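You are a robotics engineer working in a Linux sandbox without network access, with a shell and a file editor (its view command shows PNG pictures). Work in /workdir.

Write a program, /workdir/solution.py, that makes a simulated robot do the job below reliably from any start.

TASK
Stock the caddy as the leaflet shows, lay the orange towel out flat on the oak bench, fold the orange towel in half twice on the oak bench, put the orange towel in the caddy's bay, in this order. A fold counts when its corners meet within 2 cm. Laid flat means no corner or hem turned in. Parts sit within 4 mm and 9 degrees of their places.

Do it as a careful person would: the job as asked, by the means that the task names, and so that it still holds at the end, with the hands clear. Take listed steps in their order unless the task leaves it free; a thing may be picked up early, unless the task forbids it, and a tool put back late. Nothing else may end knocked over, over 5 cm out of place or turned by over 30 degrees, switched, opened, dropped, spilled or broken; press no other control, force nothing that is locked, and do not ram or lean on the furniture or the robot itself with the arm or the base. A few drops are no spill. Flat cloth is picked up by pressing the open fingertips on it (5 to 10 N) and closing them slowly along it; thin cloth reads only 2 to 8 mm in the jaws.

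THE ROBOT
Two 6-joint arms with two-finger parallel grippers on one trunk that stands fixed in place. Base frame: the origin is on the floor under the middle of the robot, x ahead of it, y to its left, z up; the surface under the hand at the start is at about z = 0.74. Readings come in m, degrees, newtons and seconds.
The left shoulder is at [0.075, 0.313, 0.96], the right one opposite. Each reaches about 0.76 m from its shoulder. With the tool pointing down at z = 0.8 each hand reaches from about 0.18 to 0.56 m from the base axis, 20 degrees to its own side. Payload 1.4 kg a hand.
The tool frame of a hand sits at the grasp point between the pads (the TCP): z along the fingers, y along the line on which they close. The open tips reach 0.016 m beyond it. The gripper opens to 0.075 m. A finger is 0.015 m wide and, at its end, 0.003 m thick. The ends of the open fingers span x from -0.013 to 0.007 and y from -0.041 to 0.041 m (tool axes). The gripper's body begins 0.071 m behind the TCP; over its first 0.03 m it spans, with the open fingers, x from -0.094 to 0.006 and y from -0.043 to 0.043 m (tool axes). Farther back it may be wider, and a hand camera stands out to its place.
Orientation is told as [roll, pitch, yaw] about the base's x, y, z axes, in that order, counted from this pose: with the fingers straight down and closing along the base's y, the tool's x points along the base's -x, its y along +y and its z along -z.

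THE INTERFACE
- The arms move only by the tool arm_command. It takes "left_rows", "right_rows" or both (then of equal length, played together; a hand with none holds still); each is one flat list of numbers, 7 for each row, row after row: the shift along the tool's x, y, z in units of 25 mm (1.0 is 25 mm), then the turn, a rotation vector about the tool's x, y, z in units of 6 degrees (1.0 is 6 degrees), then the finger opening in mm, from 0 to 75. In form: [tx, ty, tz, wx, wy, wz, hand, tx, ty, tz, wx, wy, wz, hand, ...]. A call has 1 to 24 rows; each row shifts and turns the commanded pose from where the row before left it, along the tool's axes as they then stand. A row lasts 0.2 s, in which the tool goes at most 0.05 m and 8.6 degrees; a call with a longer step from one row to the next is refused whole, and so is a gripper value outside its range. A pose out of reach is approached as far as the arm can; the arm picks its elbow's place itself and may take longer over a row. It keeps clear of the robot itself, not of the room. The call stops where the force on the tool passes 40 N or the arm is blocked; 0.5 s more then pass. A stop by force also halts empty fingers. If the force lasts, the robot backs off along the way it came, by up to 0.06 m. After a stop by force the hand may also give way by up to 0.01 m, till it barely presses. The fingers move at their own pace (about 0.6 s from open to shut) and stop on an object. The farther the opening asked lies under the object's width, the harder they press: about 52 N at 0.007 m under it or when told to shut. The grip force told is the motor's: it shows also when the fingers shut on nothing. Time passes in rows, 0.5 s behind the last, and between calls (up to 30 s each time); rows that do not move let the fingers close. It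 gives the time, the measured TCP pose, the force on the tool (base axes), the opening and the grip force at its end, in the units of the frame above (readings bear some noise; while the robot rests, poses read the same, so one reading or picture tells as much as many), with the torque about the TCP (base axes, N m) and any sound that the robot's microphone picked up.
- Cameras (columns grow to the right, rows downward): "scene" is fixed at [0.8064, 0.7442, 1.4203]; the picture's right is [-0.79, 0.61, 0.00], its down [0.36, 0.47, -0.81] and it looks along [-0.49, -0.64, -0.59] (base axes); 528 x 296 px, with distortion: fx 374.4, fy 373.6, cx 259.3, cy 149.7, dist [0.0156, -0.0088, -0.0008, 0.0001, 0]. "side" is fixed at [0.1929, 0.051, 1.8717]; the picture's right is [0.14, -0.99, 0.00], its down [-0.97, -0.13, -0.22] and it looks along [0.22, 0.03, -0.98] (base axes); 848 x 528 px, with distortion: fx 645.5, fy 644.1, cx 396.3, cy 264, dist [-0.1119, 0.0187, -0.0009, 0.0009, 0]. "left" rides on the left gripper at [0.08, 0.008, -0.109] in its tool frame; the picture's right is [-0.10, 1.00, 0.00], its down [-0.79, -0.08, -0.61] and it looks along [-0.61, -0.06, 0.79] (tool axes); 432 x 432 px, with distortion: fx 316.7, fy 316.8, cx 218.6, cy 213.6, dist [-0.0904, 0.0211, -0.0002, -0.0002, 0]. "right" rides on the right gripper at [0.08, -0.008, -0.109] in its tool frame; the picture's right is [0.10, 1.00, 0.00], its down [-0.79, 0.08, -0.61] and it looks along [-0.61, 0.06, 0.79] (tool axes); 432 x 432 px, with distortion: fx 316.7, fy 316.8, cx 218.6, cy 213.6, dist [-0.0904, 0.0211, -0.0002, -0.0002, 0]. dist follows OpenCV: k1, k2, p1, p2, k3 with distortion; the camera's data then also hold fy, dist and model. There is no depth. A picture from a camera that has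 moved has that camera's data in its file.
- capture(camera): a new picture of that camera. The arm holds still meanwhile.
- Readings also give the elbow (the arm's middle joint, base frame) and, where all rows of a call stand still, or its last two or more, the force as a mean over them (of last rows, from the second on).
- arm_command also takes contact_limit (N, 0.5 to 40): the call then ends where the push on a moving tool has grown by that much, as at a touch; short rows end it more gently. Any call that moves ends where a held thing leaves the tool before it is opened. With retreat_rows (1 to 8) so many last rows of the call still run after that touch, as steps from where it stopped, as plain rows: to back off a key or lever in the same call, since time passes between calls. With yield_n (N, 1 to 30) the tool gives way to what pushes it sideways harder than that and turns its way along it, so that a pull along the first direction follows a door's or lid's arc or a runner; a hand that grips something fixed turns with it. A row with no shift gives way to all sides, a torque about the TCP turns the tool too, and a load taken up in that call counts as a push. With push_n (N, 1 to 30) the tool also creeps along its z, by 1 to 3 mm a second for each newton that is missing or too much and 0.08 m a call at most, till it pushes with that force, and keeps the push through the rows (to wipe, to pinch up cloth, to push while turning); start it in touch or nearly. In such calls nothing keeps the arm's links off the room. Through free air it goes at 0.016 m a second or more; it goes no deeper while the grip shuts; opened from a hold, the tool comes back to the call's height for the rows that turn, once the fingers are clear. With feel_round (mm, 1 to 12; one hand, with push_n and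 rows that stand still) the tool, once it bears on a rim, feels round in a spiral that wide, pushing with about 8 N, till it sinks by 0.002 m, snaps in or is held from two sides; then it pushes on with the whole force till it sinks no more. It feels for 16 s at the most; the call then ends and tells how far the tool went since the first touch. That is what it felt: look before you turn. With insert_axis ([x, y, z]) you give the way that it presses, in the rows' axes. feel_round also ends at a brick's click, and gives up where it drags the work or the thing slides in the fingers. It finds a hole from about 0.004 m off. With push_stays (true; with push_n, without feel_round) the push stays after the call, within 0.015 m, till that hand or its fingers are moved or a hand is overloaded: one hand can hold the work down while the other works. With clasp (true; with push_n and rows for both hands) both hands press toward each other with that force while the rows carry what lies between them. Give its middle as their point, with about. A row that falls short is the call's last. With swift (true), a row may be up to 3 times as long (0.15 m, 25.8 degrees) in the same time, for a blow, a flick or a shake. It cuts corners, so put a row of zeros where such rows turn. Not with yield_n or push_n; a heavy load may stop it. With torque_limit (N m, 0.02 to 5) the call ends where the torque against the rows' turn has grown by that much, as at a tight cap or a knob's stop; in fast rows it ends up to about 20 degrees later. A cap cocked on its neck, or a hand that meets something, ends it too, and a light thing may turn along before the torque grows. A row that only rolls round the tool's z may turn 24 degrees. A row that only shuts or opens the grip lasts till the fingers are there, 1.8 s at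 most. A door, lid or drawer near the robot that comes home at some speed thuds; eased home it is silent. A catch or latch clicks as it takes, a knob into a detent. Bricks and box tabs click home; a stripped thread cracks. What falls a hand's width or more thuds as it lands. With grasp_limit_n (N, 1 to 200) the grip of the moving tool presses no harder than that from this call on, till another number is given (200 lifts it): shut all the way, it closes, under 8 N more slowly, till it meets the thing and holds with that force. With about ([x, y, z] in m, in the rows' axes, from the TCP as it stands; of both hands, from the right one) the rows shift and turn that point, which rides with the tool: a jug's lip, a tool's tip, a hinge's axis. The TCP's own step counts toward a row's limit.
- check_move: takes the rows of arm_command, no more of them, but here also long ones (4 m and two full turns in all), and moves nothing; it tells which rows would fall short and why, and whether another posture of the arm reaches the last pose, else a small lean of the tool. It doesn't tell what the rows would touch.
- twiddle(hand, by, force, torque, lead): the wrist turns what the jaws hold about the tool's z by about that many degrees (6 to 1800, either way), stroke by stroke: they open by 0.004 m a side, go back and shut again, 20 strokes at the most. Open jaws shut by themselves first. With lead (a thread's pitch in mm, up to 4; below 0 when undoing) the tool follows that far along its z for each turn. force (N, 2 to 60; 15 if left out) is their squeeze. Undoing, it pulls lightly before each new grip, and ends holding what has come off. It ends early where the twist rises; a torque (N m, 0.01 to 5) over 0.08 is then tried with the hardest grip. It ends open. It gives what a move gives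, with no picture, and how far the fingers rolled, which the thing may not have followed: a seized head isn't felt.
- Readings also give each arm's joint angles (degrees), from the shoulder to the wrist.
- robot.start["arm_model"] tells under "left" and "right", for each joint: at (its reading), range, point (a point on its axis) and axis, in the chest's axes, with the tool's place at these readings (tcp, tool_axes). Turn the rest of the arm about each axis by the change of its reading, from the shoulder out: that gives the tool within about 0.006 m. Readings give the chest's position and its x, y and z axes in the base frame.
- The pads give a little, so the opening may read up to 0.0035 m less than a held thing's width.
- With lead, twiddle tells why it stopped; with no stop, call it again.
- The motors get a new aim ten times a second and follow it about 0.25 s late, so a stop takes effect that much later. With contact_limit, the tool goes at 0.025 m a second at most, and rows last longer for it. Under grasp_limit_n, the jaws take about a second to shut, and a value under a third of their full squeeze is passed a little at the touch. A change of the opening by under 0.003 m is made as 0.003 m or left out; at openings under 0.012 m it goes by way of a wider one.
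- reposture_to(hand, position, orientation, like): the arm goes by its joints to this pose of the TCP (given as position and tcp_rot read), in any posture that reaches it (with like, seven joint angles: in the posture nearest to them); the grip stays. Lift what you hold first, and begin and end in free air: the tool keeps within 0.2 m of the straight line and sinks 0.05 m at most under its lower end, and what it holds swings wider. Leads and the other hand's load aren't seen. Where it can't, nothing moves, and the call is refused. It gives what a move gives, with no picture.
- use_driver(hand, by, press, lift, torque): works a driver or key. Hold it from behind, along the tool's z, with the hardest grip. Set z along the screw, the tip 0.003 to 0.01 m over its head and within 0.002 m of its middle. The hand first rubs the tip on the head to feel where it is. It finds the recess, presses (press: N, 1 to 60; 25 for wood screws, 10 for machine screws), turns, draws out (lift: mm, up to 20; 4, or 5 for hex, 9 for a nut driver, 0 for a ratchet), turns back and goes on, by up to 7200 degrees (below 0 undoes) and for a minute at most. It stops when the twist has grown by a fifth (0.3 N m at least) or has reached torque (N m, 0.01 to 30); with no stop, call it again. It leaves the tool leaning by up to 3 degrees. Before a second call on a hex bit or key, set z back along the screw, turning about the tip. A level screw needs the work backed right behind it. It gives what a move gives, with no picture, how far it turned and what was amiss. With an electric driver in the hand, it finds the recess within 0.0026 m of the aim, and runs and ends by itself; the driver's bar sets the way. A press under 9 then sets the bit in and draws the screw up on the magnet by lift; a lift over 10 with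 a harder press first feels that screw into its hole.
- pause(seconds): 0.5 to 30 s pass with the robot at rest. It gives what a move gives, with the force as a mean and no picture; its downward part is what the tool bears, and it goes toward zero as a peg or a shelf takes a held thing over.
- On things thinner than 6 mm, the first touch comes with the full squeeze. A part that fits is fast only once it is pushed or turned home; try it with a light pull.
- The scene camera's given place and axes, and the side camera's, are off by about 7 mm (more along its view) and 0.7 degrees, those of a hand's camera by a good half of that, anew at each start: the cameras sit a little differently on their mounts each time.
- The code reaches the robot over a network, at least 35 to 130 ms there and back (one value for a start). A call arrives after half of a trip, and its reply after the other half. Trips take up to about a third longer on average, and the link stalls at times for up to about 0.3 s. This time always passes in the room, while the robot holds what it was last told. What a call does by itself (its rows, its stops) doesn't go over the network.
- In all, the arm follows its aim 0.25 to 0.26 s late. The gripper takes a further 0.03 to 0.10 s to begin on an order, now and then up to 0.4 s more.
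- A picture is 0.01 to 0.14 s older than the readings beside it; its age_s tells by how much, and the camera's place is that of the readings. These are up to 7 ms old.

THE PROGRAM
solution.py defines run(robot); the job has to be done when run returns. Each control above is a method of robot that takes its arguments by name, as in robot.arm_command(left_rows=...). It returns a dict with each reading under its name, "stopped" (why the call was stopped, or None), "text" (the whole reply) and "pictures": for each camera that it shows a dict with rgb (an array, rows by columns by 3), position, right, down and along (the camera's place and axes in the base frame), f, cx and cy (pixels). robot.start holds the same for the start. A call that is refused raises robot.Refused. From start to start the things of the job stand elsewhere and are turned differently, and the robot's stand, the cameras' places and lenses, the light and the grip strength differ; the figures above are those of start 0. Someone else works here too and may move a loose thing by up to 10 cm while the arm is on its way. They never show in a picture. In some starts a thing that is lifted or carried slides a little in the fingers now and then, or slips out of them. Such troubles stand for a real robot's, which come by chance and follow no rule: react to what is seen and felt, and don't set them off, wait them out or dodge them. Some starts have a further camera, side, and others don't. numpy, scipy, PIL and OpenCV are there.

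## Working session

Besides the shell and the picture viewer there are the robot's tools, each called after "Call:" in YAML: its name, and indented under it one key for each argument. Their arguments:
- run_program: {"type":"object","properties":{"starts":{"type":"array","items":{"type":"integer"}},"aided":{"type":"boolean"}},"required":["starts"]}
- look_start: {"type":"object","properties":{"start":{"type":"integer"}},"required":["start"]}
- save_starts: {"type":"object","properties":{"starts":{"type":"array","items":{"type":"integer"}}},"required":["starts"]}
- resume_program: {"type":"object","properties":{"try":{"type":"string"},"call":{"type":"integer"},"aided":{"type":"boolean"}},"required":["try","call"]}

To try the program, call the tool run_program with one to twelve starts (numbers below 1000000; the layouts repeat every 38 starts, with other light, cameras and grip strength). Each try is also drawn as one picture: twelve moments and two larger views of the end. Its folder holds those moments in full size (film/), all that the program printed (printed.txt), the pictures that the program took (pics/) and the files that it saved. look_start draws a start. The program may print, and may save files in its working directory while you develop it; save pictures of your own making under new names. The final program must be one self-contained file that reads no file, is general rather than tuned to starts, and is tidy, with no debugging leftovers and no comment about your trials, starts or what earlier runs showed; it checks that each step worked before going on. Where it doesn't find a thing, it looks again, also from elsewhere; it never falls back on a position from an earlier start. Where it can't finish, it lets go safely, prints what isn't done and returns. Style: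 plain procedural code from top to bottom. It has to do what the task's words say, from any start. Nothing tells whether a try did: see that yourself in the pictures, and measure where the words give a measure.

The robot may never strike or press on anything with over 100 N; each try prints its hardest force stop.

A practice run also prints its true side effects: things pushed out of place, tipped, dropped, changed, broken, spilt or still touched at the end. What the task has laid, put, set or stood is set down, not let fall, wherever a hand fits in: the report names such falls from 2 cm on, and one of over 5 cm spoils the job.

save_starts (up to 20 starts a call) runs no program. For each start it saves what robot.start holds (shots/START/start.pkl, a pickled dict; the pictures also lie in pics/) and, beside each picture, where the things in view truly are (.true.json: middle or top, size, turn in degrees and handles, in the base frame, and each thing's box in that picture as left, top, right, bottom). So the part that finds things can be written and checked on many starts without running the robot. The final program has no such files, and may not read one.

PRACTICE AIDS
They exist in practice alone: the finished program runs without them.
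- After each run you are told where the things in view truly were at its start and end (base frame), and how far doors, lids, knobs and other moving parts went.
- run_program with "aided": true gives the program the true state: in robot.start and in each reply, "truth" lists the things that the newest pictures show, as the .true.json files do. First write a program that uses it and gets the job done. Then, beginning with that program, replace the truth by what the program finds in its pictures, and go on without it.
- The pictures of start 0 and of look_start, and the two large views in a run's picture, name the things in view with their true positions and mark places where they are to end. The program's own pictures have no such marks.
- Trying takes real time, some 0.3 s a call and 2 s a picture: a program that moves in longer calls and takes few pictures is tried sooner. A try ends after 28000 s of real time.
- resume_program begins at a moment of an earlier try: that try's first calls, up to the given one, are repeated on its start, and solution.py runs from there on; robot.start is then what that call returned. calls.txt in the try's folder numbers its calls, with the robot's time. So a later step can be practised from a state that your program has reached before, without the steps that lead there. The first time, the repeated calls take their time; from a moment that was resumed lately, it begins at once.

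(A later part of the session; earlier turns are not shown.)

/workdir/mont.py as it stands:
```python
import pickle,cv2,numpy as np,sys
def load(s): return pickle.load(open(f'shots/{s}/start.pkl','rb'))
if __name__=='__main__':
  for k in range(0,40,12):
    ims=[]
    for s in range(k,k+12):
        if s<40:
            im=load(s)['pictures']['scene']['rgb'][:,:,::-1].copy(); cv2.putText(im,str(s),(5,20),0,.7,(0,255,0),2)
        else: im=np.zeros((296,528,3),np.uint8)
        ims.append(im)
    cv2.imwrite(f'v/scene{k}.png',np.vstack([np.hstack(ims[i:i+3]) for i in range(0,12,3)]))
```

```bash
cd /workdir; mkdir -p src; cat > src/kin.py <<'E'
import math
import numpy as np
import cv2
from scipy.spatial.transform import Rotation
from scipy.optimize import least_squares
from scipy import ndimage

# ---------------------------------------------------------------- geometry of the robot

BENCH_Z = 0.74
UP = np.array([0.0, 0.0, 1.0])
TOOL_DOWN = np.diag([-1.0, 1.0, -1.0])
ARM_BASE = {"left": np.array([0.06, 0.3, 0.96]), "right": np.array([0.06, -0.3, 0.96])}
OTHER = {"left": "right", "right": "left"}
SHOULDER_OUT, UPPER_ARM, FOREARM, FOREARM_BEND = 0.02, 0.264, 0.2523, 13.76
WRIST_LINK, WRIST_TO_TCP = 0.0736, np.array([0.044, 0.0, 0.1667])
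JOINT_LOW = np.array([-140.0, -80.0, 16.0, -82.0, 10.0, -110.0])
JOINT_HIGH = np.array([140.0, 110.0, 165.0, 82.0, 170.0, 110.0])


def unit(v):
    v = np.asarray(v, float)
    return v / (np.linalg.norm(v) + 1e-12)


def rot(vector):
    return Rotation.from_rotvec(vector).as_matrix()


def rotvec(matrix):
    return Rotation.from_matrix(matrix).as_rotvec()


def wrap(degrees):
    return (degrees + 180.0) % 360.0 - 180.0


def heading(degrees):
    return np.array([math.cos(math.radians(degrees)), math.sin(math.radians(degrees)), 0.0])


def bearing(v):
    return math.degrees(math.atan2(v[1], v[0]))


def tool_axes(yaw, tilt=0.0, lean=0.0):
    """Fingers down, swung forward by tilt and to the left by lean, the whole turned by yaw."""
    return Rotation.from_euler("xyz", [lean, -tilt, yaw], degrees=True).as_matrix() @ TOOL_DOWN


def joints_for(hand, p, R):
    """Joint angles (degrees) that put the TCP at p, R; None where the arm is too short."""
    wrist = p - R @ WRIST_TO_TCP - ARM_BASE[hand]
    swing = bearing(wrist)
    out, side = heading(swing), heading(swing + 90)
    z = R[:, 2]
    pitch = math.degrees(math.atan2(z @ out, z[2])) % 360.0
    link = math.sin(math.radians(pitch)) * out + math.cos(math.radians(pitch)) * UP
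    hinge = np.cross(link, side)
    roll = math.degrees(math.atan2(R[:, 1] @ hinge, -R[:, 0] @ hinge))
    end = wrist - WRIST_LINK * link - SHOULDER_OUT * out
    d = math.hypot(end @ out, end[2])
    c = (d * d - UPPER_ARM ** 2 - FOREARM ** 2) / (2 * UPPER_ARM * FOREARM)
    if abs(c) > 1:
        return None
    bend = math.acos(c)
    shoulder = math.degrees(math.atan2(end @ out, end[2])
                            - math.atan2(FOREARM * math.sin(bend), UPPER_ARM + FOREARM * math.cos(bend)))
    elbow = math.degrees(bend) + FOREARM_BEND
    return np.array([swing, shoulder, elbow, wrap(pitch - shoulder - elbow),
                     90.0 + math.degrees(math.asin(np.clip(z @ side, -1, 1))), roll])


def reach_margin(hand, p, R):
    """Degrees that the tightest joint has left at this pose; below zero it is out of reach."""
    q = joints_for(hand, p, R)
    if q is None:
        return -90.0
    return float(min((q - JOINT_LOW).min(), (JOINT_HIGH - q).min(), q[2] - 30.0))
E
cat > t1.py <<'E'
exec(open('src/kin.py').read())
from mont import load
for s in (0,1,2):
  d=load(s)
  for h in ('left','right'):
    R=Rotation.from_euler('xyz',d[h+'_tcp_rot'],degrees=True).as_matrix()@TOOL_DOWN
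    print(np.round(joints_for(h,np.array(d[h+'_position']),R),1),d[h+'_joint angles'])
    P=d['pictures'][h]
    print('   ',np.round(R.T@(P['position']-d[h+'_position']),4),np.round(R.T@P['right'],4),np.round(R.T@P['along'],4),P['f'],P['cx'],P['cy'],P['dist'])
for z in (0.75,0.8,0.85,0.9,0.95,1.0,1.05):
  print(z,[ (lambda a:(round(min(a),2),round(max(a),2)) if a else None)([float(r) for r in np.arange(0.1,0.8,.005) if reach_margin('left',np.array([.06+r,.3,z]),tool_axes(0,t))>0]) for t in (-30,-15,0,15,30,45,60,75)])
E
python3 t1.py
```

```text
[40.8  3.3 94.  82.2 90.6 40.6] [-40.7, 3.3, 0.0, 94.0, 82.2, 90.6, -40.5]
    [ 0.0795  0.0076 -0.1096] [-0.0968  0.9953 -0.0017] [-0.6088 -0.0579  0.7912] 316.7 218.6 213.6 [-0.0904  0.0211 -0.0002 -0.0002  0.    ]
[32.1 17.3 88.  75.2 89.6 31.9] [32.1, 17.3, 0.0, 88.1, 75.1, 90.4, 31.9]
    [ 0.081  -0.0085 -0.1091] [ 0.0979  0.9952 -0.0016] [-0.6096  0.0612  0.7903] 316.7 218.6 213.6 [-0.0904  0.0211 -0.0002 -0.0002  0.    ]
[-18.8  17.1  88.4  73.9  89.5 -18.7] [18.8, 17.1, 0.0, 88.4, 73.9, 89.5, 18.8]
    [ 0.0802  0.0073 -0.1099] [-9.740e-02  9.952e-01 -2.000e-04] [-0.6097 -0.0596  0.7903] 316.7 218.6 213.6 [-0.0904  0.0211 -0.0002 -0.0002  0.    ]
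[42.5 13.9 83.2 82.6 90.4 42.4] [42.5, 13.9, 0.0, 83.2, 82.6, 89.6, 42.5]
    [ 0.081  -0.0068 -0.1097] [9.640e-02 9.953e-01 2.000e-04] [-0.6103  0.059   0.7899] 316.7 218.6 213.6 [-0.0904  0.0211 -0.0002 -0.0002  0.    ]
[-30.4  14.4  85.4  80.1  89.6 -30.2] [30.4, 14.4, 0.0, 85.3, 80.2, 89.6, 30.2]
    [ 0.0807  0.0082 -0.1094] [-9.720e-02  9.952e-01 -3.000e-04] [-0.6093 -0.0593  0.7907] 316.7 218.6 213.6 [-0.0904  0.0211 -0.0002 -0.0002  0.    ]
[40.1  9.4 84.9 86.6 89.5 39.9] [40.1, 9.3, 0.0, 84.9, 86.5, 90.5, 39.9]
    [ 0.0791 -0.0077 -0.1093] [ 9.830e-02  9.953e-01 -8.000e-04] [-0.6103  0.0609  0.7899] 316.7 218.6 213.6 [-0.0904  0.0211 -0.0002 -0.0002  0.    ]
0.75 [(0.1, 0.34), (0.1, 0.42), (0.11, 0.49), (0.17, 0.55), (0.23, 0.61), (0.29, 0.67), (0.35, 0.71), (0.5, 0.74)]
0.8 [(0.1, 0.32), (0.1, 0.41), (0.1, 0.48), (0.14, 0.54), (0.22, 0.61), (0.29, 0.67), (0.34, 0.72), (0.45, 0.75)]
0.85 [(0.1, 0.29), (0.1, 0.38), (0.1, 0.47), (0.1, 0.53), (0.15, 0.6), (0.25, 0.66), (0.33, 0.71), (0.37, 0.75)]
0.9 [(0.1, 0.22), (0.1, 0.34), (0.1, 0.44), (0.1, 0.52), (0.1, 0.58), (0.14, 0.65), (0.29, 0.71), (0.37, 0.75)]
0.95 [None, (0.1, 0.25), (0.1, 0.39), (0.1, 0.49), (0.1, 0.56), (0.11, 0.63), (0.18, 0.7), (0.33, 0.74)]
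1.0 [None, None, (0.16, 0.3), (0.1, 0.45), (0.1, 0.54), (0.1, 0.61), (0.15, 0.68), (0.22, 0.73)]
1.05 [None, None, None, (0.18, 0.38), (0.11, 0.5), (0.1, 0.58), (0.13, 0.65), (0.19, 0.71)]
```

```bash
cd /workdir; cat >> src/kin.py <<'E'


def pose_for(hand, q):
    """TCP position and axes at these joint angles."""
    out, side = heading(q[0]), heading(q[0] + 90)

    def direction(angle):
        return math.sin(math.radians(angle)) * out + math.cos(math.radians(angle)) * UP

    link = direction(q[1] + q[2] + q[3])
    wrist = (ARM_BASE[hand] + SHOULDER_OUT * out + UPPER_ARM * direction(q[1])
             + FOREARM * direction(q[1] + q[2] - FOREARM_BEND) + WRIST_LINK * link)
    hinge = np.cross(link, side)
    z = math.cos(math.radians(q[4] - 90)) * link + math.sin(math.radians(q[4] - 90)) * side
    across = np.cross(hinge, z)
    c, s = math.cos(math.radians(q[5])), math.sin(math.radians(q[5]))
    x, y = -c * hinge + s * across, s * hinge + c * across
    R = np.column_stack([x, y, z])
    return wrist + R @ WRIST_TO_TCP, R
E
cat > src/devmotion.py <<'E'

import pickle, time
LOG = []
class S: pass
def note(r):
    S.last = r
    return r
def measured(hand):
    r = S.last
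    return np.array(r[hand + "_position"]), Rotation.from_euler("xyz", r[hand + "_tcp_rot"], degrees=True).as_matrix() @ TOOL_DOWN
def begin(robot):
    S.robot = robot; S.last = robot.start
    S.cmd = {h: measured(h) for h in OTHER}; S.grip = {h: 75 for h in OTHER}
def rows_for(hand, poses, grip):
    p, R = S.cmd[hand]; rows = []
    for p2, R2 in poses:
        rows += list(R.T @ (p2 - p) / 0.025) + list(np.degrees(rotvec(R.T @ R2)) / 6) + [grip]
        p, R = p2, R2
    S.cmd[hand] = (p, R)
    return [float(v) for v in rows]
def line(a, b, step=0.04, turn=8.0):
    w = rotvec(a[1].T @ b[1])
    n = max(1, math.ceil(max(np.linalg.norm(b[0] - a[0]) / step, math.degrees(np.linalg.norm(w)) / turn)))
    return [(a[0] + (b[0] - a[0]) * k / n, a[1] @ rot(w * k / n)) for k in range(1, n + 1)]
def go(hand, p, R, grip=None, step=0.04, **kw):
    if grip is not None: S.grip[hand] = grip
    poses = line(S.cmd[hand], (np.array(p, float), R), step)
    for i in range(0, len(poses), 24):
        r = note(getattr(S.robot, 'arm_command')(**{hand + "_rows": rows_for(hand, poses[i:i + 24], S.grip[hand])}, **kw))
    m = measured(hand)
    print(hand, r['time'], 'err', np.round((m[0] - S.cmd[hand][0]) * 1000, 1), np.round(np.degrees(rotvec(m[1] @ S.cmd[hand][1].T)), 1), 'F', r[hand + '_contact_force'], r[hand+'_grip_width'], r['stopped'], [l for l in r['text'].split('\n') if 'short' in l or 'sound' in l])
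    return r
def snap(cam, tag=''):
    r = S.robot.capture(camera=cam)
    LOG.append(dict(cam=cam, tag=tag, pic=r['pictures'][cam], truth=r.get('truth'), read={k: v for k, v in S.last.items() if k not in ('pictures', 'truth')}, cmd=dict(S.cmd)))
    return r['pictures'][cam]
def save():
    pickle.dump(LOG, open('log.pkl', 'wb'))
def tr(name):
    return [t for t in S.robot.start['truth'] if t['name'] == name][0]
E
cat > t1.py <<'E'
exec(open('src/kin.py').read())
for k in range(5):
    q=np.random.uniform([-90,0,40,-60,30,-100],[90,60,120,60,150,100]); print(np.round(joints_for('left',*pose_for('left',q))-q,3))
E
python3 t1.py
cat > exp.py <<'E'
def run(robot):
    begin(robot); t0=time.time()
    c = np.array(tr('grey cleaning caddy')['centre']); yaw = tr('grey cleaning caddy')['yaw']
    h = c + 0.105*heading(yaw+90); h[2]=0.768
    go('left', [0.2,0.5,0.98], tool_axes(50,10))
    for (dy, tilt, lean, dist) in [(0,0,0,.22),(0,0,0,.28),(0,15,0,.28),(0,30,0,.28),(0,-15,0,.24),(40,0,0,.25),(-40,0,0,.25),(80,0,0,.25),(-80,0,0,.25),(0,0,20,.25),(0,0,-20,.25),(0,20,0,.4),(0,0,0,.22),(0,30,0,.33)]:
        az = bearing(h-ARM_BASE['right'])
        R = tool_axes(az+dy, tilt, lean)
        look = R @ unit([-0.5,0.06,0.86])
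        p = h - dist*look - R @ np.array([0.08,-0.008,-0.109])
        if reach_margin('right',p,R)<0 or p[2]<0.8 or (p+R@np.array([0.08,0,-.109]))[0]<0.18: print('skip',dy,tilt,lean,dist,p); continue
        go('right',p,R); snap('right','caddy')
    print('wall',time.time()-t0)
    go('right',[0.25,-0.5,0.98], tool_axes(-45,10))
    for p,t in (([0.3,0.1,0.98],10),([0.35,0.05,0.95],10),([0.38,0.0,0.92],15),([0.38,0.0,0.92],30),([0.38,-0.05,0.92],35)):
        p=np.array(p); R=tool_axes(bearing(h-p),t)
        if reach_margin('left',p,R)<0: print('skip',p); continue
        go('left',p,R); snap('left','caddy')
    snap('side','arm'); snap('scene','arm')
    save(); print('wall',time.time()-t0)
E
cat src/kin.py src/devmotion.py exp.py > solution.py
```

```text
[ 0.  0. -0.  0. -0.  0.]
[ 0. -0.  0. -0.  0.  0.]
[ 0.  0. -0.  0.  0.  0.]
[ 0. -0. -0.  0.  0.  0.]
[ 0.  0. -0.  0.  0.  0.]
```

Call:
run_program:
  starts: [0,4,5,10,14,17]
  aided: true

```text
start 0: the program ran to its end; ended at 39 s after 36 calls; force stops 0; side effects: none; picture: runs/004_start0/film.png
truly, at the start (base frame, m): grey cleaning caddy middle [0.407, -0.29, 0.754], turned -10.0 degrees; blue screen spray middle [0.515, 0.417, 0.808], turned -93.0 degrees; red air blower middle [0.44, 0.419, 0.808], turned -93.0 degrees; white swab tube middle [0.446, 0.347, 0.787], turned -93.0 degrees; yellow key brush middle [0.605, 0.29, 0.794], turned 172.0 degrees; green gel tub middle [0.345, 0.425, 0.772], turned -93.0 degrees; purple lube bottle middle [0.318, 0.354, 0.786], turned -93.0 degrees; pink keycap puller middle [0.381, 0.351, 0.798], turned -93.0 degrees; orange towel middle [0.464, 0.112, 0.758], its own corners [[0.428, 0.151, 0.743], [0.353, 0.051, 0.75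], [0.599, 0.05, 0.743], [0.55, 0.24, 0.744]], 38% lying open; oak bench top [0.607, 0.03, 0.74], turned -90.0 degrees; caddy's bay top [0.396, -0.347, 0.746], turned -10.0 degrees; beige supplies tray middle [0.418, 0.387, 0.746], turned -93.0 degrees
truly, at the end (base frame, m): grey cleaning caddy middle [0.407, -0.29, 0.754], turned -10.0 degrees; blue screen spray middle [0.515, 0.417, 0.808], turned -93.0 degrees; red air blower middle [0.44, 0.419, 0.808], turned -93.0 degrees; white swab tube middle [0.446, 0.347, 0.787], turned -93.0 degrees; yellow key brush middle [0.605, 0.29, 0.794], turned 172.0 degrees; green gel tub middle [0.345, 0.425, 0.772], turned -93.0 degrees; purple lube bottle middle [0.318, 0.354, 0.786], turned -93.0 degrees; pink keycap puller middle [0.381, 0.351, 0.798], turned -93.0 degrees; orange towel middle [0.464, 0.112, 0.758], its own corners [[0.428, 0.151, 0.743], [0.353, 0.051, 0.75], [0.599, 0.05, 0.743], [0.55, 0.24, 0.744]], 38% lying open; oak bench top [0.607, 0.03, 0.74], turned -90.0 degrees; caddy's bay top [0.396, -0.347, 0.746], turned -10.0 degrees; light tiles lead middle [0.442, -0.637, 1.012]; light tiles plug middle [0.5, -0.623, 1.0], turned -180.0 degrees; caddy leaflet middle [0.763, 0.069, 0.873], turned -91.0 degrees
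left 2.0 err [-0.2 -1.2  0.1] [-0.2  0.4 -0.6] F [-0.3, -0.7, 0.2] 0.0749 None []
right 3.6 err [-1.4  0.5  4.6] [-0.2 -0.2 -0. ] F [-0.3, -0.3, 1.5] 0.0749 None []
right 4.8 err [ 2.   2.4 -2.2] [-0.3  0.1 -0. ] F [2.1, 0.8, -0.1] 0.0749 None []
right 6.0 err [2.6 2.6 0. ] [-0.1 -0.  -0.2] F [2.9, 1.9, -0.4] 0.0749 None []
right 7.2 err [1.6 1.4 1.4] [ 0.2 -0.  -0. ] F [0.8, 1.1, 1.0] 0.0749 None []
skip 0 -15 0 0.24 [ 0.41411742 -0.19679953  0.8732214 ]
right 9.4 err [-1.9 -0.8  0.5] [ 0.3 -0.3 -0.4] F [-2.9, -1.0, -0.3] 0.0749 None []
right 12.4 err [ 1.1 -1.1 -1.7] [0.1 0.4 0.3] F [2.1, -0.2, 0.5] 0.0749 None []
right 16.2 err [ 0.6  2.4 -3.5] [-0.1  0.7 -0. ] F [2.6, 1.3, 0.6] 0.0749 None []
right 21.2 err [-0.2 -2.1 -3.1] [-0.   0.4  0.2] F [4.8, 1.3, -0.3] 0.0749 None []
right 24.2 err [-0.4  1.   0.8] [-0.4 -0.  -0. ] F [-3.5, -0.2, -1.0] 0.0749 None []
right 26.3 err [-0.3  0.5 -0.9] [ 0.6 -0.3  0.3] F [-2.8, -2.0, 0.4] 0.0749 None []
skip 0 20 0 0.4 [ 0.24455362 -0.25953555  0.94865628]
right 27.7 err [2.4 0.2 3.4] [ 0.2 -0.9 -0.3] F [-0.6, 0.4, 0.9] 0.0749 None []
skip 0 30 0 0.33 [ 0.27405255 -0.2459633   0.87743923]
wall 39.925009965896606
right 30.3 err [ 3.2  2.7 -0.9] [-0.6 -0.1 -0.2] F [-0.6, 1.2, -1.4] 0.0749 None []
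left 33.9 err [-2.   1.3 -1.4] [ 0.2 -0.5  0.5] F [-2.7, 2.8, -1.9] 0.0749 None []
left 35.2 err [-2.8  2.  -1.1] [0.4 0.  0.8] F [-2.7, 2.5, -2.7] 0.0749 None []
left 36.4 err [-2.3  2.9  1.4] [ 0.3 -0.3  0.7] F [-4.3, 3.9, 0.1] 0.0749 None []
left 37.6 err [ 0.8 -0.5 -2.7] [0.5 0.3 0.3] F [3.0, -3.1, 1.3] 0.0749 None []
left 38.8 err [-1.7  3.4 -1.3] [-0.   0.3 -0.2] F [-1.9, 2.2, 0.4] 0.0749 None []
wall 58.44800114631653

start 4: the program ran to its end; ended at 19 s after 22 calls; force stops 0; side effects: none; picture: runs/004_start4/film.png
truly, at the start (base frame, m): grey cleaning caddy middle [0.535, -0.339, 0.754], turned -27.0 degrees; blue screen spray middle [0.577, 0.373, 0.808], turned -88.0 degrees; red air blower middle [0.502, 0.369, 0.808], turned -88.0 degrees; white swab tube middle [0.515, 0.297, 0.787], turned -88.0 degrees; yellow key brush middle [0.763, 0.344, 0.794], turned -41.0 degrees; green gel tub middle [0.407, 0.365, 0.772], turned -88.0 degrees; purple lube bottle middle [0.387, 0.292, 0.786], turned -88.0 degrees; pink keycap puller middle [0.45, 0.295, 0.798], turned -88.0 degrees; orange towel middle [0.505, 0.096, 0.757], its own corners [[0.467, 0.139, 0.743], [0.412, 0.014, 0.747], [0.612, 0.052, 0.743], [0.584, 0.235, 0.745]], 42% lying open; oak bench top [0.707, 0.03, 0.74], turned -90.0 degrees; caddy's bay top [0.508, -0.391, 0.746], turned -27.0 degrees; beige supplies tray middle [0.483, 0.334, 0.746], turned -88.0 degrees
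truly, at the end (base frame, m): grey cleaning caddy middle [0.535, -0.339, 0.754], turned -27.0 degrees; blue screen spray middle [0.577, 0.373, 0.808], turned -88.0 degrees; red air blower middle [0.502, 0.369, 0.808], turned -88.0 degrees; white swab tube middle [0.515, 0.297, 0.787], turned -88.0 degrees; yellow key brush middle [0.763, 0.344, 0.794], turned -41.0 degrees; green gel tub middle [0.407, 0.365, 0.772], turned -88.0 degrees; purple lube bottle middle [0.387, 0.292, 0.786], turned -88.0 degrees; pink keycap puller middle [0.45, 0.295, 0.798], turned -88.0 degrees; orange towel middle [0.505, 0.096, 0.757], its own corners [[0.467, 0.139, 0.743], [0.412, 0.014, 0.747], [0.612, 0.052, 0.743], [0.584, 0.235, 0.745]], 42% lying open; oak bench top [0.707, 0.03, 0.74], turned -90.0 degrees; caddy's bay top [0.508, -0.391, 0.746], turned -27.0 degrees; light tiles lead middle [0.542, -0.637, 1.012]; light tiles plug middle [0.6, -0.623, 1.0], turned -180.0 degrees; beige supplies tray middle [0.483, 0.334, 0.746], turned -88.0 degrees
left 2.0 err [-0.8 -0.4  0.1] [-0.2  0.4 -0.6] F [1.3, 1.7, 1.1] 0.075 None []
skip 0 0 0 0.22 [ 0.55300174 -0.25381456  0.84884658]
skip 0 0 0 0.28 [ 0.52343688 -0.26053244  0.90062292]
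right 4.3 err [-1.7  0.1  2.2] [-0.2 -0.1 -0. ] F [1.8, 0.5, 0.8] 0.075 None []
right 5.6 err [ 0.3  0.3 -2.5] [-0.4  0.7 -0.2] F [3.8, 0.1, -1.1] 0.075 None []
skip 0 -15 0 0.24 [ 0.56977062 -0.25327488  0.8732214 ]
skip 40 0 0 0.25 [ 0.55615794 -0.2830011   0.87473475]
skip -40 0 0 0.25 [ 0.54107919 -0.22585768  0.87473475]
skip 80 0 0 0.25 [ 0.58650139 -0.29125547  0.87473475]
skip -80 0 0 0.25 [ 0.5633994  -0.20370666  0.87473475]
skip 0 0 20 0.25 [ 0.54196498 -0.29305874  0.86588618]
skip 0 0 -20 0.25 [ 0.53438535 -0.22044237  0.87070953]
right 7.2 err [-3.1  1.5 -6.4] [-0.2  0.9  0.1] F [0.9, 0.1, -1.1] 0.075 None []
skip 0 0 0 0.22 [ 0.55300174 -0.25381456  0.84884658]
right 8.5 err [ 0.4 -0.   3.5] [-0.1 -0.6  0.2] F [1.7, -0.7, 0.8] 0.075 None []
wall 11.888505935668945
right 10.8 err [ 1.6  2.2 -0.6] [-0.  -0.3  0. ] F [-4.1, 3.5, -1.6] 0.075 None []
left 14.1 err [-0.1  2.3  1.3] [ 0.3 -0.3  0.5] F [-2.6, 3.0, -1.6] 0.075 None []
left 15.2 err [-2.4  4.2  1.9] [ 0.1 -0.2  0.6] F [-3.0, 4.3, -2.0] 0.075 None []
left 16.4 err [-1.4  2.8  0.7] [ 0.3 -0.1 -0.2] F [-4.8, 4.8, -1.5] 0.075 None []
left 17.6 err [ 0.  -1.6 -2.3] [ 0.5 -0.1 -0.2] F [4.1, -3.3, -0.1] 0.075 None []
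left 18.8 err [-1.6  1.8 -0.4] [ 0.1  0.3 -0.4] F [-4.0, 3.6, -0.3] 0.075 None []
wall 30.5544331073761

start 5: the program ran to its end; ended at 41 s after 36 calls; force stops 0; side effects: none; picture: runs/004_start5/film.png
truly, at the start (base frame, m): grey cleaning caddy middle [0.473, -0.293, 0.754], turned 22.0 degrees; blue screen spray middle [0.518, 0.356, 0.808], turned -89.0 degrees; red air blower middle [0.443, 0.353, 0.808], turned -89.0 degrees; white swab tube middle [0.454, 0.281, 0.787], turned -89.0 degrees; yellow key brush middle [0.59, 0.271, 0.794], turned -43.0 degrees; green gel tub middle [0.348, 0.351, 0.772], turned -89.0 degrees; purple lube bottle middle [0.326, 0.279, 0.786], turned -89.0 degrees; pink keycap puller middle [0.389, 0.28, 0.798], turned -89.0 degrees; orange towel middle [0.514, 0.112, 0.758], its own corners [[0.478, 0.151, 0.743], [0.403, 0.051, 0.75], [0.649, 0.05, 0.743], [0.6, 0.24, 0.744]], 38% lying open; oak bench top [0.658, 0.03, 0.74], turned -90.0 degrees; caddy's bay top [0.495, -0.347, 0.746], turned 22.0 degrees; beige supplies tray middle [0.424, 0.318, 0.746], turned -89.0 degrees
truly, at the end (base frame, m): grey cleaning caddy middle [0.473, -0.293, 0.754], turned 22.0 degrees; blue screen spray middle [0.518, 0.356, 0.808], turned -89.0 degrees; red air blower middle [0.443, 0.353, 0.808], turned -89.0 degrees; white swab tube middle [0.454, 0.281, 0.787], turned -89.0 degrees; yellow key brush middle [0.59, 0.271, 0.794], turned -43.0 degrees; green gel tub middle [0.348, 0.351, 0.772], turned -89.0 degrees; purple lube bottle middle [0.326, 0.279, 0.786], turned -89.0 degrees; pink keycap puller middle [0.389, 0.28, 0.798], turned -89.0 degrees; orange towel middle [0.514, 0.112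, 0.758], its own corners [[0.478, 0.151, 0.743], [0.403, 0.051, 0.75], [0.649, 0.05, 0.743], [0.6, 0.24, 0.744]], 38% lying open; oak bench top [0.658, 0.03, 0.74], turned -90.0 degrees; caddy's bay top [0.495, -0.347, 0.746], turned 22.0 degrees; light tiles lead middle [0.492, -0.637, 1.012]; light tiles plug middle [0.55, -0.623, 1.0], turned -180.0 degrees; beige supplies tray middle [0.424, 0.318, 0.746], turned -89.0 degrees; caddy leaflet middle [0.811, -0.065, 0.873], turned -92.0 degrees
left 2.4 err [-3.1 -2.5 -1.8] [-0.2  0.2  0. ] F [-0.5, -2.0, -1.6] 0.075 None []
right 4.5 err [-3.8  0.4  0.5] [-0.4  0.3 -0. ] F [-4.4, -1.2, -0.7] 0.075 None []
right 5.7 err [ 1.8  2.  -3.1] [-0.3 -0.1 -0. ] F [2.2, 0.8, -0.5] 0.075 None []
right 7.2 err [ 0.5  0.4 -0.7] [-0.2  0.4 -0.1] F [3.9, 1.3, 0.4] 0.075 None []
right 8.4 err [1.7 1.6 1.4] [-0.2  0.4 -0.2] F [4.1, 0.4, 0.0] 0.075 None []
skip 0 -15 0 0.24 [ 0.42226214 -0.20552654  0.8732214 ]
right 10.6 err [-0.6 -0.6  2.2] [ 0.4 -0.  -0.3] F [-5.3, -0.4, -0.7] 0.075 None []
right 13.6 err [-0.9 -0.9 -2.9] [-0.2  0.8  0.4] F [3.4, 0.3, -0.1] 0.075 None []
right 17.6 err [-0.1  2.2 -4.3] [-0.3  0.6 -0.2] F [1.9, 0.7, -0.5] 0.075 None []
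right 22.6 err [-0.1 -2.7 -3.6] [-0.2  1.   0.1] F [1.7, -0.2, -0.5] 0.075 None []
right 25.8 err [0.1 0.5 0.6] [-0.3 -0.2 -0.1] F [-1.3, -0.1, 0.9] 0.075 None []
right 27.7 err [-0.1  0.5  0.7] [ 0.6 -0.2  0.1] F [1.2, -0.1, 0.0] 0.075 None []
skip 0 20 0 0.4 [ 0.25096623 -0.26336598  0.94865628]
right 29.1 err [-0.8  0.1  3.2] [-0.4 -0.1 -0.2] F [1.0, 1.5, 0.4] 0.075 None []
skip 0 30 0 0.33 [ 0.28084285 -0.25064669  0.87743923]
wall 39.22150135040283
right 31.7 err [ 0.5 -0.4 -0.5] [-0.4  0.1 -0.2] F [0.1, -0.2, -0.4] 0.075 None []
left 35.4 err [1.3 3.9 1.3] [ 0.2 -0.1  0.5] F [-2.4, 2.4, -2.0] 0.075 None []
left 36.5 err [-1.3  7.5  3.3] [ 0.5 -0.1  0.4] F [-3.0, 3.0, -1.7] 0.075 None []
left 37.7 err [-1.2  5.2  2.6] [0.3 0.1 0.5] F [-5.4, 3.7, -1.1] 0.075 None []
left 38.9 err [ 1.4 -0.5 -2. ] [0.7 0.1 0.2] F [2.8, -2.6, 0.3] 0.075 None []
left 40.2 err [-1.8  1.2  3. ] [-0.3 -0.2 -0.2] F [2.0, -1.0, 1.0] 0.075 None []
wall 58.616318702697754

start 10: the program ran to its end; ended at 43 s after 40 calls; force stops 0; side effects: none; picture: runs/004_start10/film.png
truly, at the start (base frame, m): grey cleaning caddy middle [0.499, -0.39, 0.754], turned 2.0 degrees; blue screen spray middle [0.589, 0.33, 0.808], turned -92.0 degrees; red air blower middle [0.514, 0.331, 0.808], turned -92.0 degrees; white swab tube middle [0.521, 0.259, 0.787], turned -92.0 degrees; yellow key brush middle [0.665, 0.284, 0.794], turned 0.0 degrees; green gel tub middle [0.419, 0.335, 0.772], turned -92.0 degrees; purple lube bottle middle [0.393, 0.264, 0.786], turned -92.0 degrees; pink keycap puller middle [0.456, 0.262, 0.798], turned -92.0 degrees; orange towel middle [0.564, 0.062, 0.758], its own corners [[0.528, 0.101, 0.743], [0.453, 0.001, 0.75], [0.699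, 0.0, 0.743], [0.65, 0.19, 0.744]], 38% lying open; oak bench top [0.707, -0.02, 0.74], turned -90.0 degrees; caddy's bay top [0.501, -0.448, 0.746], turned 2.0 degrees; beige supplies tray middle [0.493, 0.298, 0.746], turned -92.0 degrees
truly, at the end (base frame, m): grey cleaning caddy middle [0.499, -0.39, 0.754], turned 2.0 degrees; blue screen spray middle [0.589, 0.33, 0.808], turned -92.0 degrees; red air blower middle [0.514, 0.331, 0.808], turned -92.0 degrees; white swab tube middle [0.521, 0.259, 0.787], turned -92.0 degrees; yellow key brush middle [0.665, 0.284, 0.794], turned 0.0 degrees; green gel tub middle [0.419, 0.335, 0.772], turned -92.0 degrees; purple lube bottle middle [0.393, 0.264, 0.786], turned -92.0 degrees; pink keycap puller middle [0.456, 0.262, 0.798], turned -92.0 degrees; orange towel middle [0.564, 0.062, 0.758], its own corners [[0.528, 0.101, 0.743], [0.453, 0.001, 0.75], [0.699, 0.0, 0.743], [0.65, 0.19, 0.744]], 38% lying open; oak bench top [0.707, -0.02, 0.74], turned -90.0 degrees; caddy's bay top [0.501, -0.448, 0.746], turned 2.0 degrees; light tiles lead middle [0.542, -0.687, 1.012]; light tiles plug middle [0.6, -0.673, 1.0], turned -180.0 degrees; beige supplies tray middle [0.493, 0.298, 0.746], turned -92.0 degrees
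left 2.0 err [ 0.5 -0.3 -0.3] [-0.1  0.3 -0.5] F [0.8, 0.1, 0.4] 0.075 None []
right 4.1 err [ 0.7 -0.2  0.9] [-0.2 -0.4 -0.3] F [-4.3, 0.8, -0.6] 0.075 None []
right 5.3 err [ 3.5  0.3 -3.3] [-0.3  0.3 -0.3] F [5.2, 0.7, 2.0] 0.075 None []
right 6.5 err [ 2.7  0.1 -2.2] [-0.2  0.6 -0.1] F [4.9, -0.4, 0.1] 0.075 None []
right 7.6 err [ 2.2 -1.6 -2.4] [ 0.1  0.6 -0.4] F [3.3, 0.4, 0.0] 0.075 None []
skip 0 -15 0 0.24 [ 0.4819231  -0.29197714  0.8732214 ]
right 9.8 err [-0.4  0.6  2.2] [ 0.3 -0.4 -0.6] F [-5.1, -0.3, -0.2] 0.075 None []
right 12.8 err [ 0.6 -1.  -5.5] [0.2 1.  0.2] F [3.6, 0.4, 0.1] 0.075 None []
right 16.9 err [-1.2  1.8 -5.5] [-0.   1.1 -0.2] F [-0.9, 0.5, -0.4] 0.075 None []
right 21.9 err [-0.2 -1.3 -5.3] [0.1 0.7 0.2] F [1.5, -1.1, -0.3] 0.075 None []
right 24.9 err [-0.6  0.2  2.3] [-0.3 -0.4 -0.2] F [-5.5, 2.1, -0.8] 0.075 None []
right 26.7 err [-0.4 -0.3  3.2] [ 0.4 -0.5 -0.2] F [-5.8, -1.7, -0.4] 0.075 None []
right 28.5 err [3.  2.1 1. ] [-0.2 -0.2  0.1] F [2.5, 0.8, 0.7] 0.075 None []
right 30.2 err [-0.5  0.1  0.5] [ 0.2 -0.3  0.2] F [-5.2, -0.4, -1.2] 0.075 None []
right 31.8 err [ 1.  -1.1 -0. ] [-0.2  0.7 -0.3] F [2.4, -0.8, 0.6] 0.075 None []
wall 46.7306604385376
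right 34.0 err [-1.1  4.   0.1] [-0.1 -0.   0.5] F [-2.1, 2.1, -1.4] 0.075 None []
left 37.9 err [ 0.5  3.2 -0.2] [ 0.2 -0.2  0.3] F [-2.7, 3.3, -2.6] 0.075 None []
left 39.1 err [-0.5  6.1  1.3] [ 0.3 -0.1  0.6] F [-3.6, 3.4, -1.7] 0.075 None []
left 40.3 err [0.4 6.4 3.2] [ 0.3 -0.2  0.1] F [-2.0, 2.9, -1.6] 0.075 None []
left 41.5 err [ 0.3  0.3 -2.3] [ 0.5  0.1 -0.1] F [1.6, -2.1, -0.6] 0.075 None []
left 42.7 err [-2.4  4.3  0.6] [ 0.3  0.4 -0.2] F [-3.6, 3.3, 0.0] 0.075 None []
wall 64.09234309196472

start 14: the program ran to its end; ended at 40 s after 38 calls; force stops 0; side effects: none; picture: runs/004_start14/film.png
truly, at the start (base frame, m): grey cleaning caddy middle [0.444, -0.334, 0.754], turned -20.0 degrees; blue screen spray middle [0.51, 0.384, 0.808], turned -94.0 degrees; red air blower middle [0.435, 0.388, 0.808], turned -94.0 degrees; white swab tube middle [0.44, 0.315, 0.787], turned -94.0 degrees; yellow key brush middle [0.632, 0.297, 0.794], turned 87.0 degrees; green gel tub middle [0.341, 0.394, 0.772], turned -94.0 degrees; purple lube bottle middle [0.313, 0.324, 0.786], turned -94.0 degrees; pink keycap puller middle [0.375, 0.32, 0.798], turned -94.0 degrees; orange towel middle [0.405, 0.091, 0.758], its own corners [[0.374, 0.134, 0.743], [0.31, 0.012, 0.748], [0.522, 0.036, 0.743], [0.462, 0.229, 0.743]], 39% lying open; oak bench top [0.607, 0.03, 0.74], turned -90.0 degrees; caddy's bay top [0.424, -0.389, 0.746], turned -20.0 degrees; beige supplies tray middle [0.413, 0.355, 0.746], turned -94.0 degrees
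truly, at the end (base frame, m): grey cleaning caddy middle [0.444, -0.334, 0.754], turned -20.0 degrees; blue screen spray middle [0.51, 0.384, 0.808], turned -94.0 degrees; red air blower middle [0.435, 0.388, 0.808], turned -94.0 degrees; white swab tube middle [0.44, 0.315, 0.787], turned -94.0 degrees; yellow key brush middle [0.632, 0.297, 0.794], turned 87.0 degrees; green gel tub middle [0.341, 0.394, 0.772], turned -94.0 degrees; purple lube bottle middle [0.313, 0.324, 0.786], turned -94.0 degrees; pink keycap puller middle [0.375, 0.32, 0.798], turned -94.0 degrees; orange towel middle [0.405, 0.091, 0.758], its own corners [[0.374, 0.134, 0.743], [0.31, 0.012, 0.748], [0.522, 0.036, 0.743], [0.462, 0.229, 0.743]], 39% lying open; oak bench top [0.607, 0.03, 0.74], turned -90.0 degrees; caddy's bay top [0.424, -0.389, 0.746], turned -20.0 degrees; light tiles lead middle [0.442, -0.637, 1.012]; light tiles plug middle [0.5, -0.623, 1.0], turned -180.0 degrees; caddy leaflet middle [0.782, 0.025, 0.873], turned -92.0 degrees
left 2.0 err [-0.3  0.5 -0.2] [ 0.   0.5 -0.5] F [2.0, 2.2, 2.1] 0.075 None []
right 4.3 err [-1.3  0.   0.6] [-0.3 -0.4 -0.1] F [-4.8, -0.5, -0.5] 0.075 None []
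right 5.4 err [ 1.2  1.1 -3.4] [-0.4 -0.2  0. ] F [4.2, 1.1, 0.7] 0.075 None []
right 6.5 err [ 0.8  0.5 -0.2] [-0.4  0.5 -0.2] F [5.0, 0.0, 0.0] 0.075 None []
right 7.7 err [ 0.8  0.6 -1.6] [-0.5  0.4 -0.3] F [2.6, 1.1, 0.2] 0.075 None []
skip 0 -15 0 0.24 [ 0.46741107 -0.24378271  0.8732214 ]
right 9.8 err [-0.8 -1.1  1.9] [ 0.4 -0.2 -0.5] F [-5.2, -1.1, -0.3] 0.075 None []
right 12.8 err [-0.  -0.9 -4. ] [0.1 1.  0.2] F [4.0, -0.1, 0.6] 0.075 None []
right 16.6 err [-1.1  1.7 -4.8] [-0.1  0.7 -0.1] F [5.7, 1.5, -0.8] 0.075 None []
right 21.5 err [ 1.5 -2.  -3.9] [ 0.1  1.  -0.1] F [4.3, -0.6, 0.4] 0.075 None []
right 24.6 err [ 1.3 -0.2  1.9] [-0.3 -0.4 -0.1] F [3.8, -1.3, 1.1] 0.075 None []
right 26.3 err [0.3 0.9 3.1] [ 0.7 -0.3 -0.1] F [-3.9, -2.0, -0.7] 0.075 None []
skip 0 20 0 0.4 [ 0.29044028 -0.28078312  0.94865628]
right 27.7 err [-1.5 -0.4  3. ] [-0.3 -0.1 -0.3] F [-1.0, 0.2, 1.0] 0.075 None []
right 29.2 err [1.1 0.5 0.7] [-0.2  0.4 -0.3] F [2.3, 1.3, 1.3] 0.075 None []
wall 42.5936381816864
right 31.6 err [-0.5  3.  -0.2] [ 0.3 -0.4  0.4] F [-2.7, 2.9, -2.0] 0.075 None []
left 35.0 err [-2.2  2.5  0.7] [ 0.1 -0.   0.7] F [-3.4, 4.4, -2.4] 0.075 None []
left 36.1 err [-3.4  2.9  3.4] [0.3 0.  0.8] F [-3.8, 3.8, -1.5] 0.075 None []
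left 37.4 err [-1.5  3.3  3.2] [0.2 0.1 0.5] F [-0.3, 0.4, 0.1] 0.075 None []
left 38.5 err [ 0.5 -2.1 -0.1] [0.  0.2 0.2] F [3.4, -2.9, 0.2] 0.075 None []
left 39.6 err [-3.2  2.4  1.6] [ 0.1  0.2 -0.1] F [-0.8, 1.3, 0.4] 0.075 None []
wall 59.56306195259094

start 17: the program ran to its end; ended at 36 s after 36 calls; force stops 0; side effects: none; picture: runs/004_start17/film.png
truly, at the start (base frame, m): grey cleaning caddy middle [0.462, -0.335, 0.754], turned 6.0 degrees; blue screen spray middle [0.545, 0.306, 0.808], turned -81.0 degrees; red air blower middle [0.471, 0.291, 0.808], turned -81.0 degrees; white swab tube middle [0.493, 0.222, 0.787], turned -81.0 degrees; yellow key brush middle [0.556, 0.235, 0.798], turned -81.0 degrees; green gel tub middle [0.377, 0.276, 0.772], turned -81.0 degrees; purple lube bottle middle [0.366, 0.201, 0.786], turned -81.0 degrees; pink keycap puller middle [0.428, 0.211, 0.798], turned -81.0 degrees; orange towel middle [0.514, 0.012, 0.758], its own corners [[0.478, 0.051, 0.743], [0.403, -0.049, 0.75], [0.649, -0.05, 0.743], [0.6, 0.14, 0.744]], 38% lying open; oak bench top [0.658, -0.07, 0.74], turned -90.0 degrees; caddy's bay top [0.469, -0.393, 0.746], turned 6.0 degrees; beige supplies tray middle [0.457, 0.255, 0.746], turned -81.0 degrees
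truly, at the end (base frame, m): grey cleaning caddy middle [0.462, -0.335, 0.754], turned 6.0 degrees; blue screen spray middle [0.545, 0.306, 0.808], turned -81.0 degrees; red air blower middle [0.471, 0.291, 0.808], turned -81.0 degrees; white swab tube middle [0.493, 0.222, 0.787], turned -81.0 degrees; yellow key brush middle [0.556, 0.235, 0.798], turned -81.0 degrees; green gel tub middle [0.377, 0.276, 0.772], turned -81.0 degrees; purple lube bottle middle [0.366, 0.201, 0.786], turned -81.0 degrees; pink keycap puller middle [0.428, 0.211, 0.798], turned -81.0 degrees; orange towel middle [0.514, 0.012, 0.758], its own corners [[0.478, 0.051, 0.743], [0.403, -0.049, 0.75], [0.649, -0.05, 0.743], [0.6, 0.14, 0.744]], 38% lying open; oak bench top [0.658, -0.07, 0.74], turned -90.0 degrees; caddy's bay top [0.469, -0.393, 0.746], turned 6.0 degrees; light tiles lead middle [0.492, -0.737, 1.012]; beige supplies tray middle [0.457, 0.255, 0.746], turned -81.0 degrees; light tiles plug middle [0.55, -0.723, 1.0], turned -180.0 degrees; caddy leaflet middle [0.778, -0.148, 0.873], turned -78.0 degrees
left 2.0 err [-0.4  1.2 -0.7] [-0.1  0.7 -0.1] F [0.6, -0.8, -1.0] 0.0749 None []
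right 3.4 err [-5.9  0.8  2.4] [ 0.1  0.  -0.1] F [-2.1, 0.2, 0.4] 0.0749 None []
right 4.5 err [-0.1  1.2 -3.5] [ 0.1  0.  -0.1] F [3.2, 1.8, 0.3] 0.0749 None []
right 5.5 err [-0.7  1.2 -1.8] [-0.1  0.7 -0.1] F [3.0, 0.6, 0.2] 0.0749 None []
right 6.6 err [0.2 1.1 0.6] [-0.3  0.3 -0.3] F [0.7, 0.6, 0.9] 0.0749 None []
skip 0 -15 0 0.24 [ 0.43872035 -0.23930982  0.8732214 ]
right 8.7 err [-0.4 -1.8  1.8] [ 0.5 -0.6 -0.6] F [-5.0, -0.1, 0.9] 0.0749 None []
right 11.3 err [-0.  -1.9 -2.9] [-0.   0.6  0.2] F [3.9, -0.6, 0.1] 0.0749 None []
right 15.2 err [-0.6  1.5 -4.2] [-0.1  0.8 -0.2] F [1.6, 0.7, -0.5] 0.0749 None []
right 19.8 err [-1.5 -1.7 -3.4] [ 0.   0.9 -0.3] F [1.8, -1.6, -0.9] 0.0749 None []
right 22.7 err [-0.8  0.1  1.6] [-0.3 -0.4 -0.2] F [-4.1, 1.1, -0.1] 0.0749 None []
right 24.3 err [-0.8  0.2  1. ] [ 0.5 -0.1 -0.1] F [-3.3, -1.6, -0.7] 0.0749 None []
skip 0 20 0 0.4 [ 0.2626437  -0.28035497  0.94865628]
right 25.6 err [-1.3  0.6  1.9] [-0.2 -0.1  0. ] F [-5.4, -0.8, -0.1] 0.0749 None []
skip 0 30 0 0.33 [ 0.29360798 -0.27057713  0.87743923]
wall 38.3067786693573
right 28.0 err [-2.2 -0.1 -6.3] [ 0.2  0.6 -0.2] F [-0.1, 0.2, -0.2] 0.0749 None []
left 31.6 err [0.7 4.6 2.1] [ 0.2 -0.4  0.5] F [-0.4, 1.3, -0.8] 0.0749 None []
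left 32.6 err [-1.6  6.1  3.7] [ 0.4 -0.2  0.7] F [-3.9, 4.0, -2.2] 0.0749 None []
left 33.7 err [-1.6  6.2  4.6] [ 0.2 -0.1  0.8] F [-3.2, 3.7, -0.7] 0.0749 None []
left 34.7 err [ 0.1  1.  -1.1] [0.5 0.3 0.2] F [2.0, -2.2, 0.5] 0.0749 None []
left 35.8 err [1.1 4.1 2.3] [-0.3  0.  -0.1] F [2.0, -0.6, 0.9] 0.0749 None []
wall 55.86281657218933
```

```bash
cd /workdir; ls runs; cat runs/*_start4/printed.txt; grep wall runs/*/printed.txt
```

```text
003_start0
004_start0
004_start10
004_start14
004_start17
004_start4
004_start5
left 2.0 err [-0.8 -0.4  0.1] [-0.2  0.4 -0.6] F [1.3, 1.7, 1.1] 0.075 None []
skip 0 0 0 0.22 [ 0.55300174 -0.25381456  0.84884658]
skip 0 0 0 0.28 [ 0.52343688 -0.26053244  0.90062292]
right 4.3 err [-1.7  0.1  2.2] [-0.2 -0.1 -0. ] F [1.8, 0.5, 0.8] 0.075 None []
right 5.6 err [ 0.3  0.3 -2.5] [-0.4  0.7 -0.2] F [3.8, 0.1, -1.1] 0.075 None []
skip 0 -15 0 0.24 [ 0.56977062 -0.25327488  0.8732214 ]
skip 40 0 0 0.25 [ 0.55615794 -0.2830011   0.87473475]
skip -40 0 0 0.25 [ 0.54107919 -0.22585768  0.87473475]
skip 80 0 0 0.25 [ 0.58650139 -0.29125547  0.87473475]
skip -80 0 0 0.25 [ 0.5633994  -0.20370666  0.87473475]
skip 0 0 20 0.25 [ 0.54196498 -0.29305874  0.86588618]
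skip 0 0 -20 0.25 [ 0.53438535 -0.22044237  0.87070953]
right 7.2 err [-3.1  1.5 -6.4] [-0.2  0.9  0.1] F [0.9, 0.1, -1.1] 0.075 None []
skip 0 0 0 0.22 [ 0.55300174 -0.25381456  0.84884658]
right 8.5 err [ 0.4 -0.   3.5] [-0.1 -0.6  0.2] F [1.7, -0.7, 0.8] 0.075 None []
wall 11.888505935668945
right 10.8 err [ 1.6  2.2 -0.6] [-0.  -0.3  0. ] F [-4.1, 3.5, -1.6] 0.075 None []
left 14.1 err [-0.1  2.3  1.3] [ 0.3 -0.3  0.5] F [-2.6, 3.0, -1.6] 0.075 None []
left 15.2 err [-2.4  4.2  1.9] [ 0.1 -0.2  0.6] F [-3.0, 4.3, -2.0] 0.075 None []
left 16.4 err [-1.4  2.8  0.7] [ 0.3 -0.1 -0.2] F [-4.8, 4.8, -1.5] 0.075 None []
left 17.6 err [ 0.  -1.6 -2.3] [ 0.5 -0.1 -0.2] F [4.1, -3.3, -0.1] 0.075 None []
left 18.8 err [-1.6  1.8 -0.4] [ 0.1  0.3 -0.4] F [-4.0, 3.6, -0.3] 0.075 None []
wall 30.5544331073761
runs/003_start0/printed.txt:wall 36.99589228630066
runs/003_start0/printed.txt:wall 1.1114561557769775
runs/003_start0/printed.txt:wall 6.415824890136719
runs/004_start0/printed.txt:wall 39.925009965896606
runs/004_start0/printed.txt:wall 58.44800114631653
runs/004_start10/printed.txt:wall 46.7306604385376
runs/004_start10/printed.txt:wall 64.09234309196472
runs/004_start14/printed.txt:wall 42.5936381816864
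runs/004_start14/printed.txt:wall 59.56306195259094
runs/004_start17/printed.txt:wall 38.3067786693573
runs/004_start17/printed.txt:wall 55.86281657218933
runs/004_start4/printed.txt:wall 11.888505935668945
runs/004_start4/printed.txt:wall 30.5544331073761
runs/004_start5/printed.txt:wall 39.22150135040283
runs/004_start5/printed.txt:wall 58.616318702697754
```

```bash
cd /workdir; cat > dv.py <<'E'
import pickle,cv2,numpy as np,glob
def L(run): return pickle.load(open(f'runs/{run}/log.pkl','rb'))
def grid(ims,n,name,scale=1):
    ims=[cv2.resize(i,None,fx=scale,fy=scale,interpolation=cv2.INTER_CUBIC if scale>1 else cv2.INTER_AREA) if scale!=1 else i for i in ims]
    H=max(i.shape[0] for i in ims);W=max(i.shape[1] for i in ims)
    out=np.zeros((H*((len(ims)+n-1)//n),W*n,3),np.uint8)
    for k,i in enumerate(ims):
        if i.ndim==2: i=np.dstack([i]*3)
        out[k//n*H:k//n*H+i.shape[0],k%n*W:k%n*W+i.shape[1]]=i
    cv2.imwrite('v/'+name+'.png',out[:,:,::-1])
E
python3 -c "
from dv import *
l=L('004_start0'); grid([e['pic']['rgb'] for e in l if e['cam'] in('left','right')][:16],4,'a')
"
```

```text
(no output)
```

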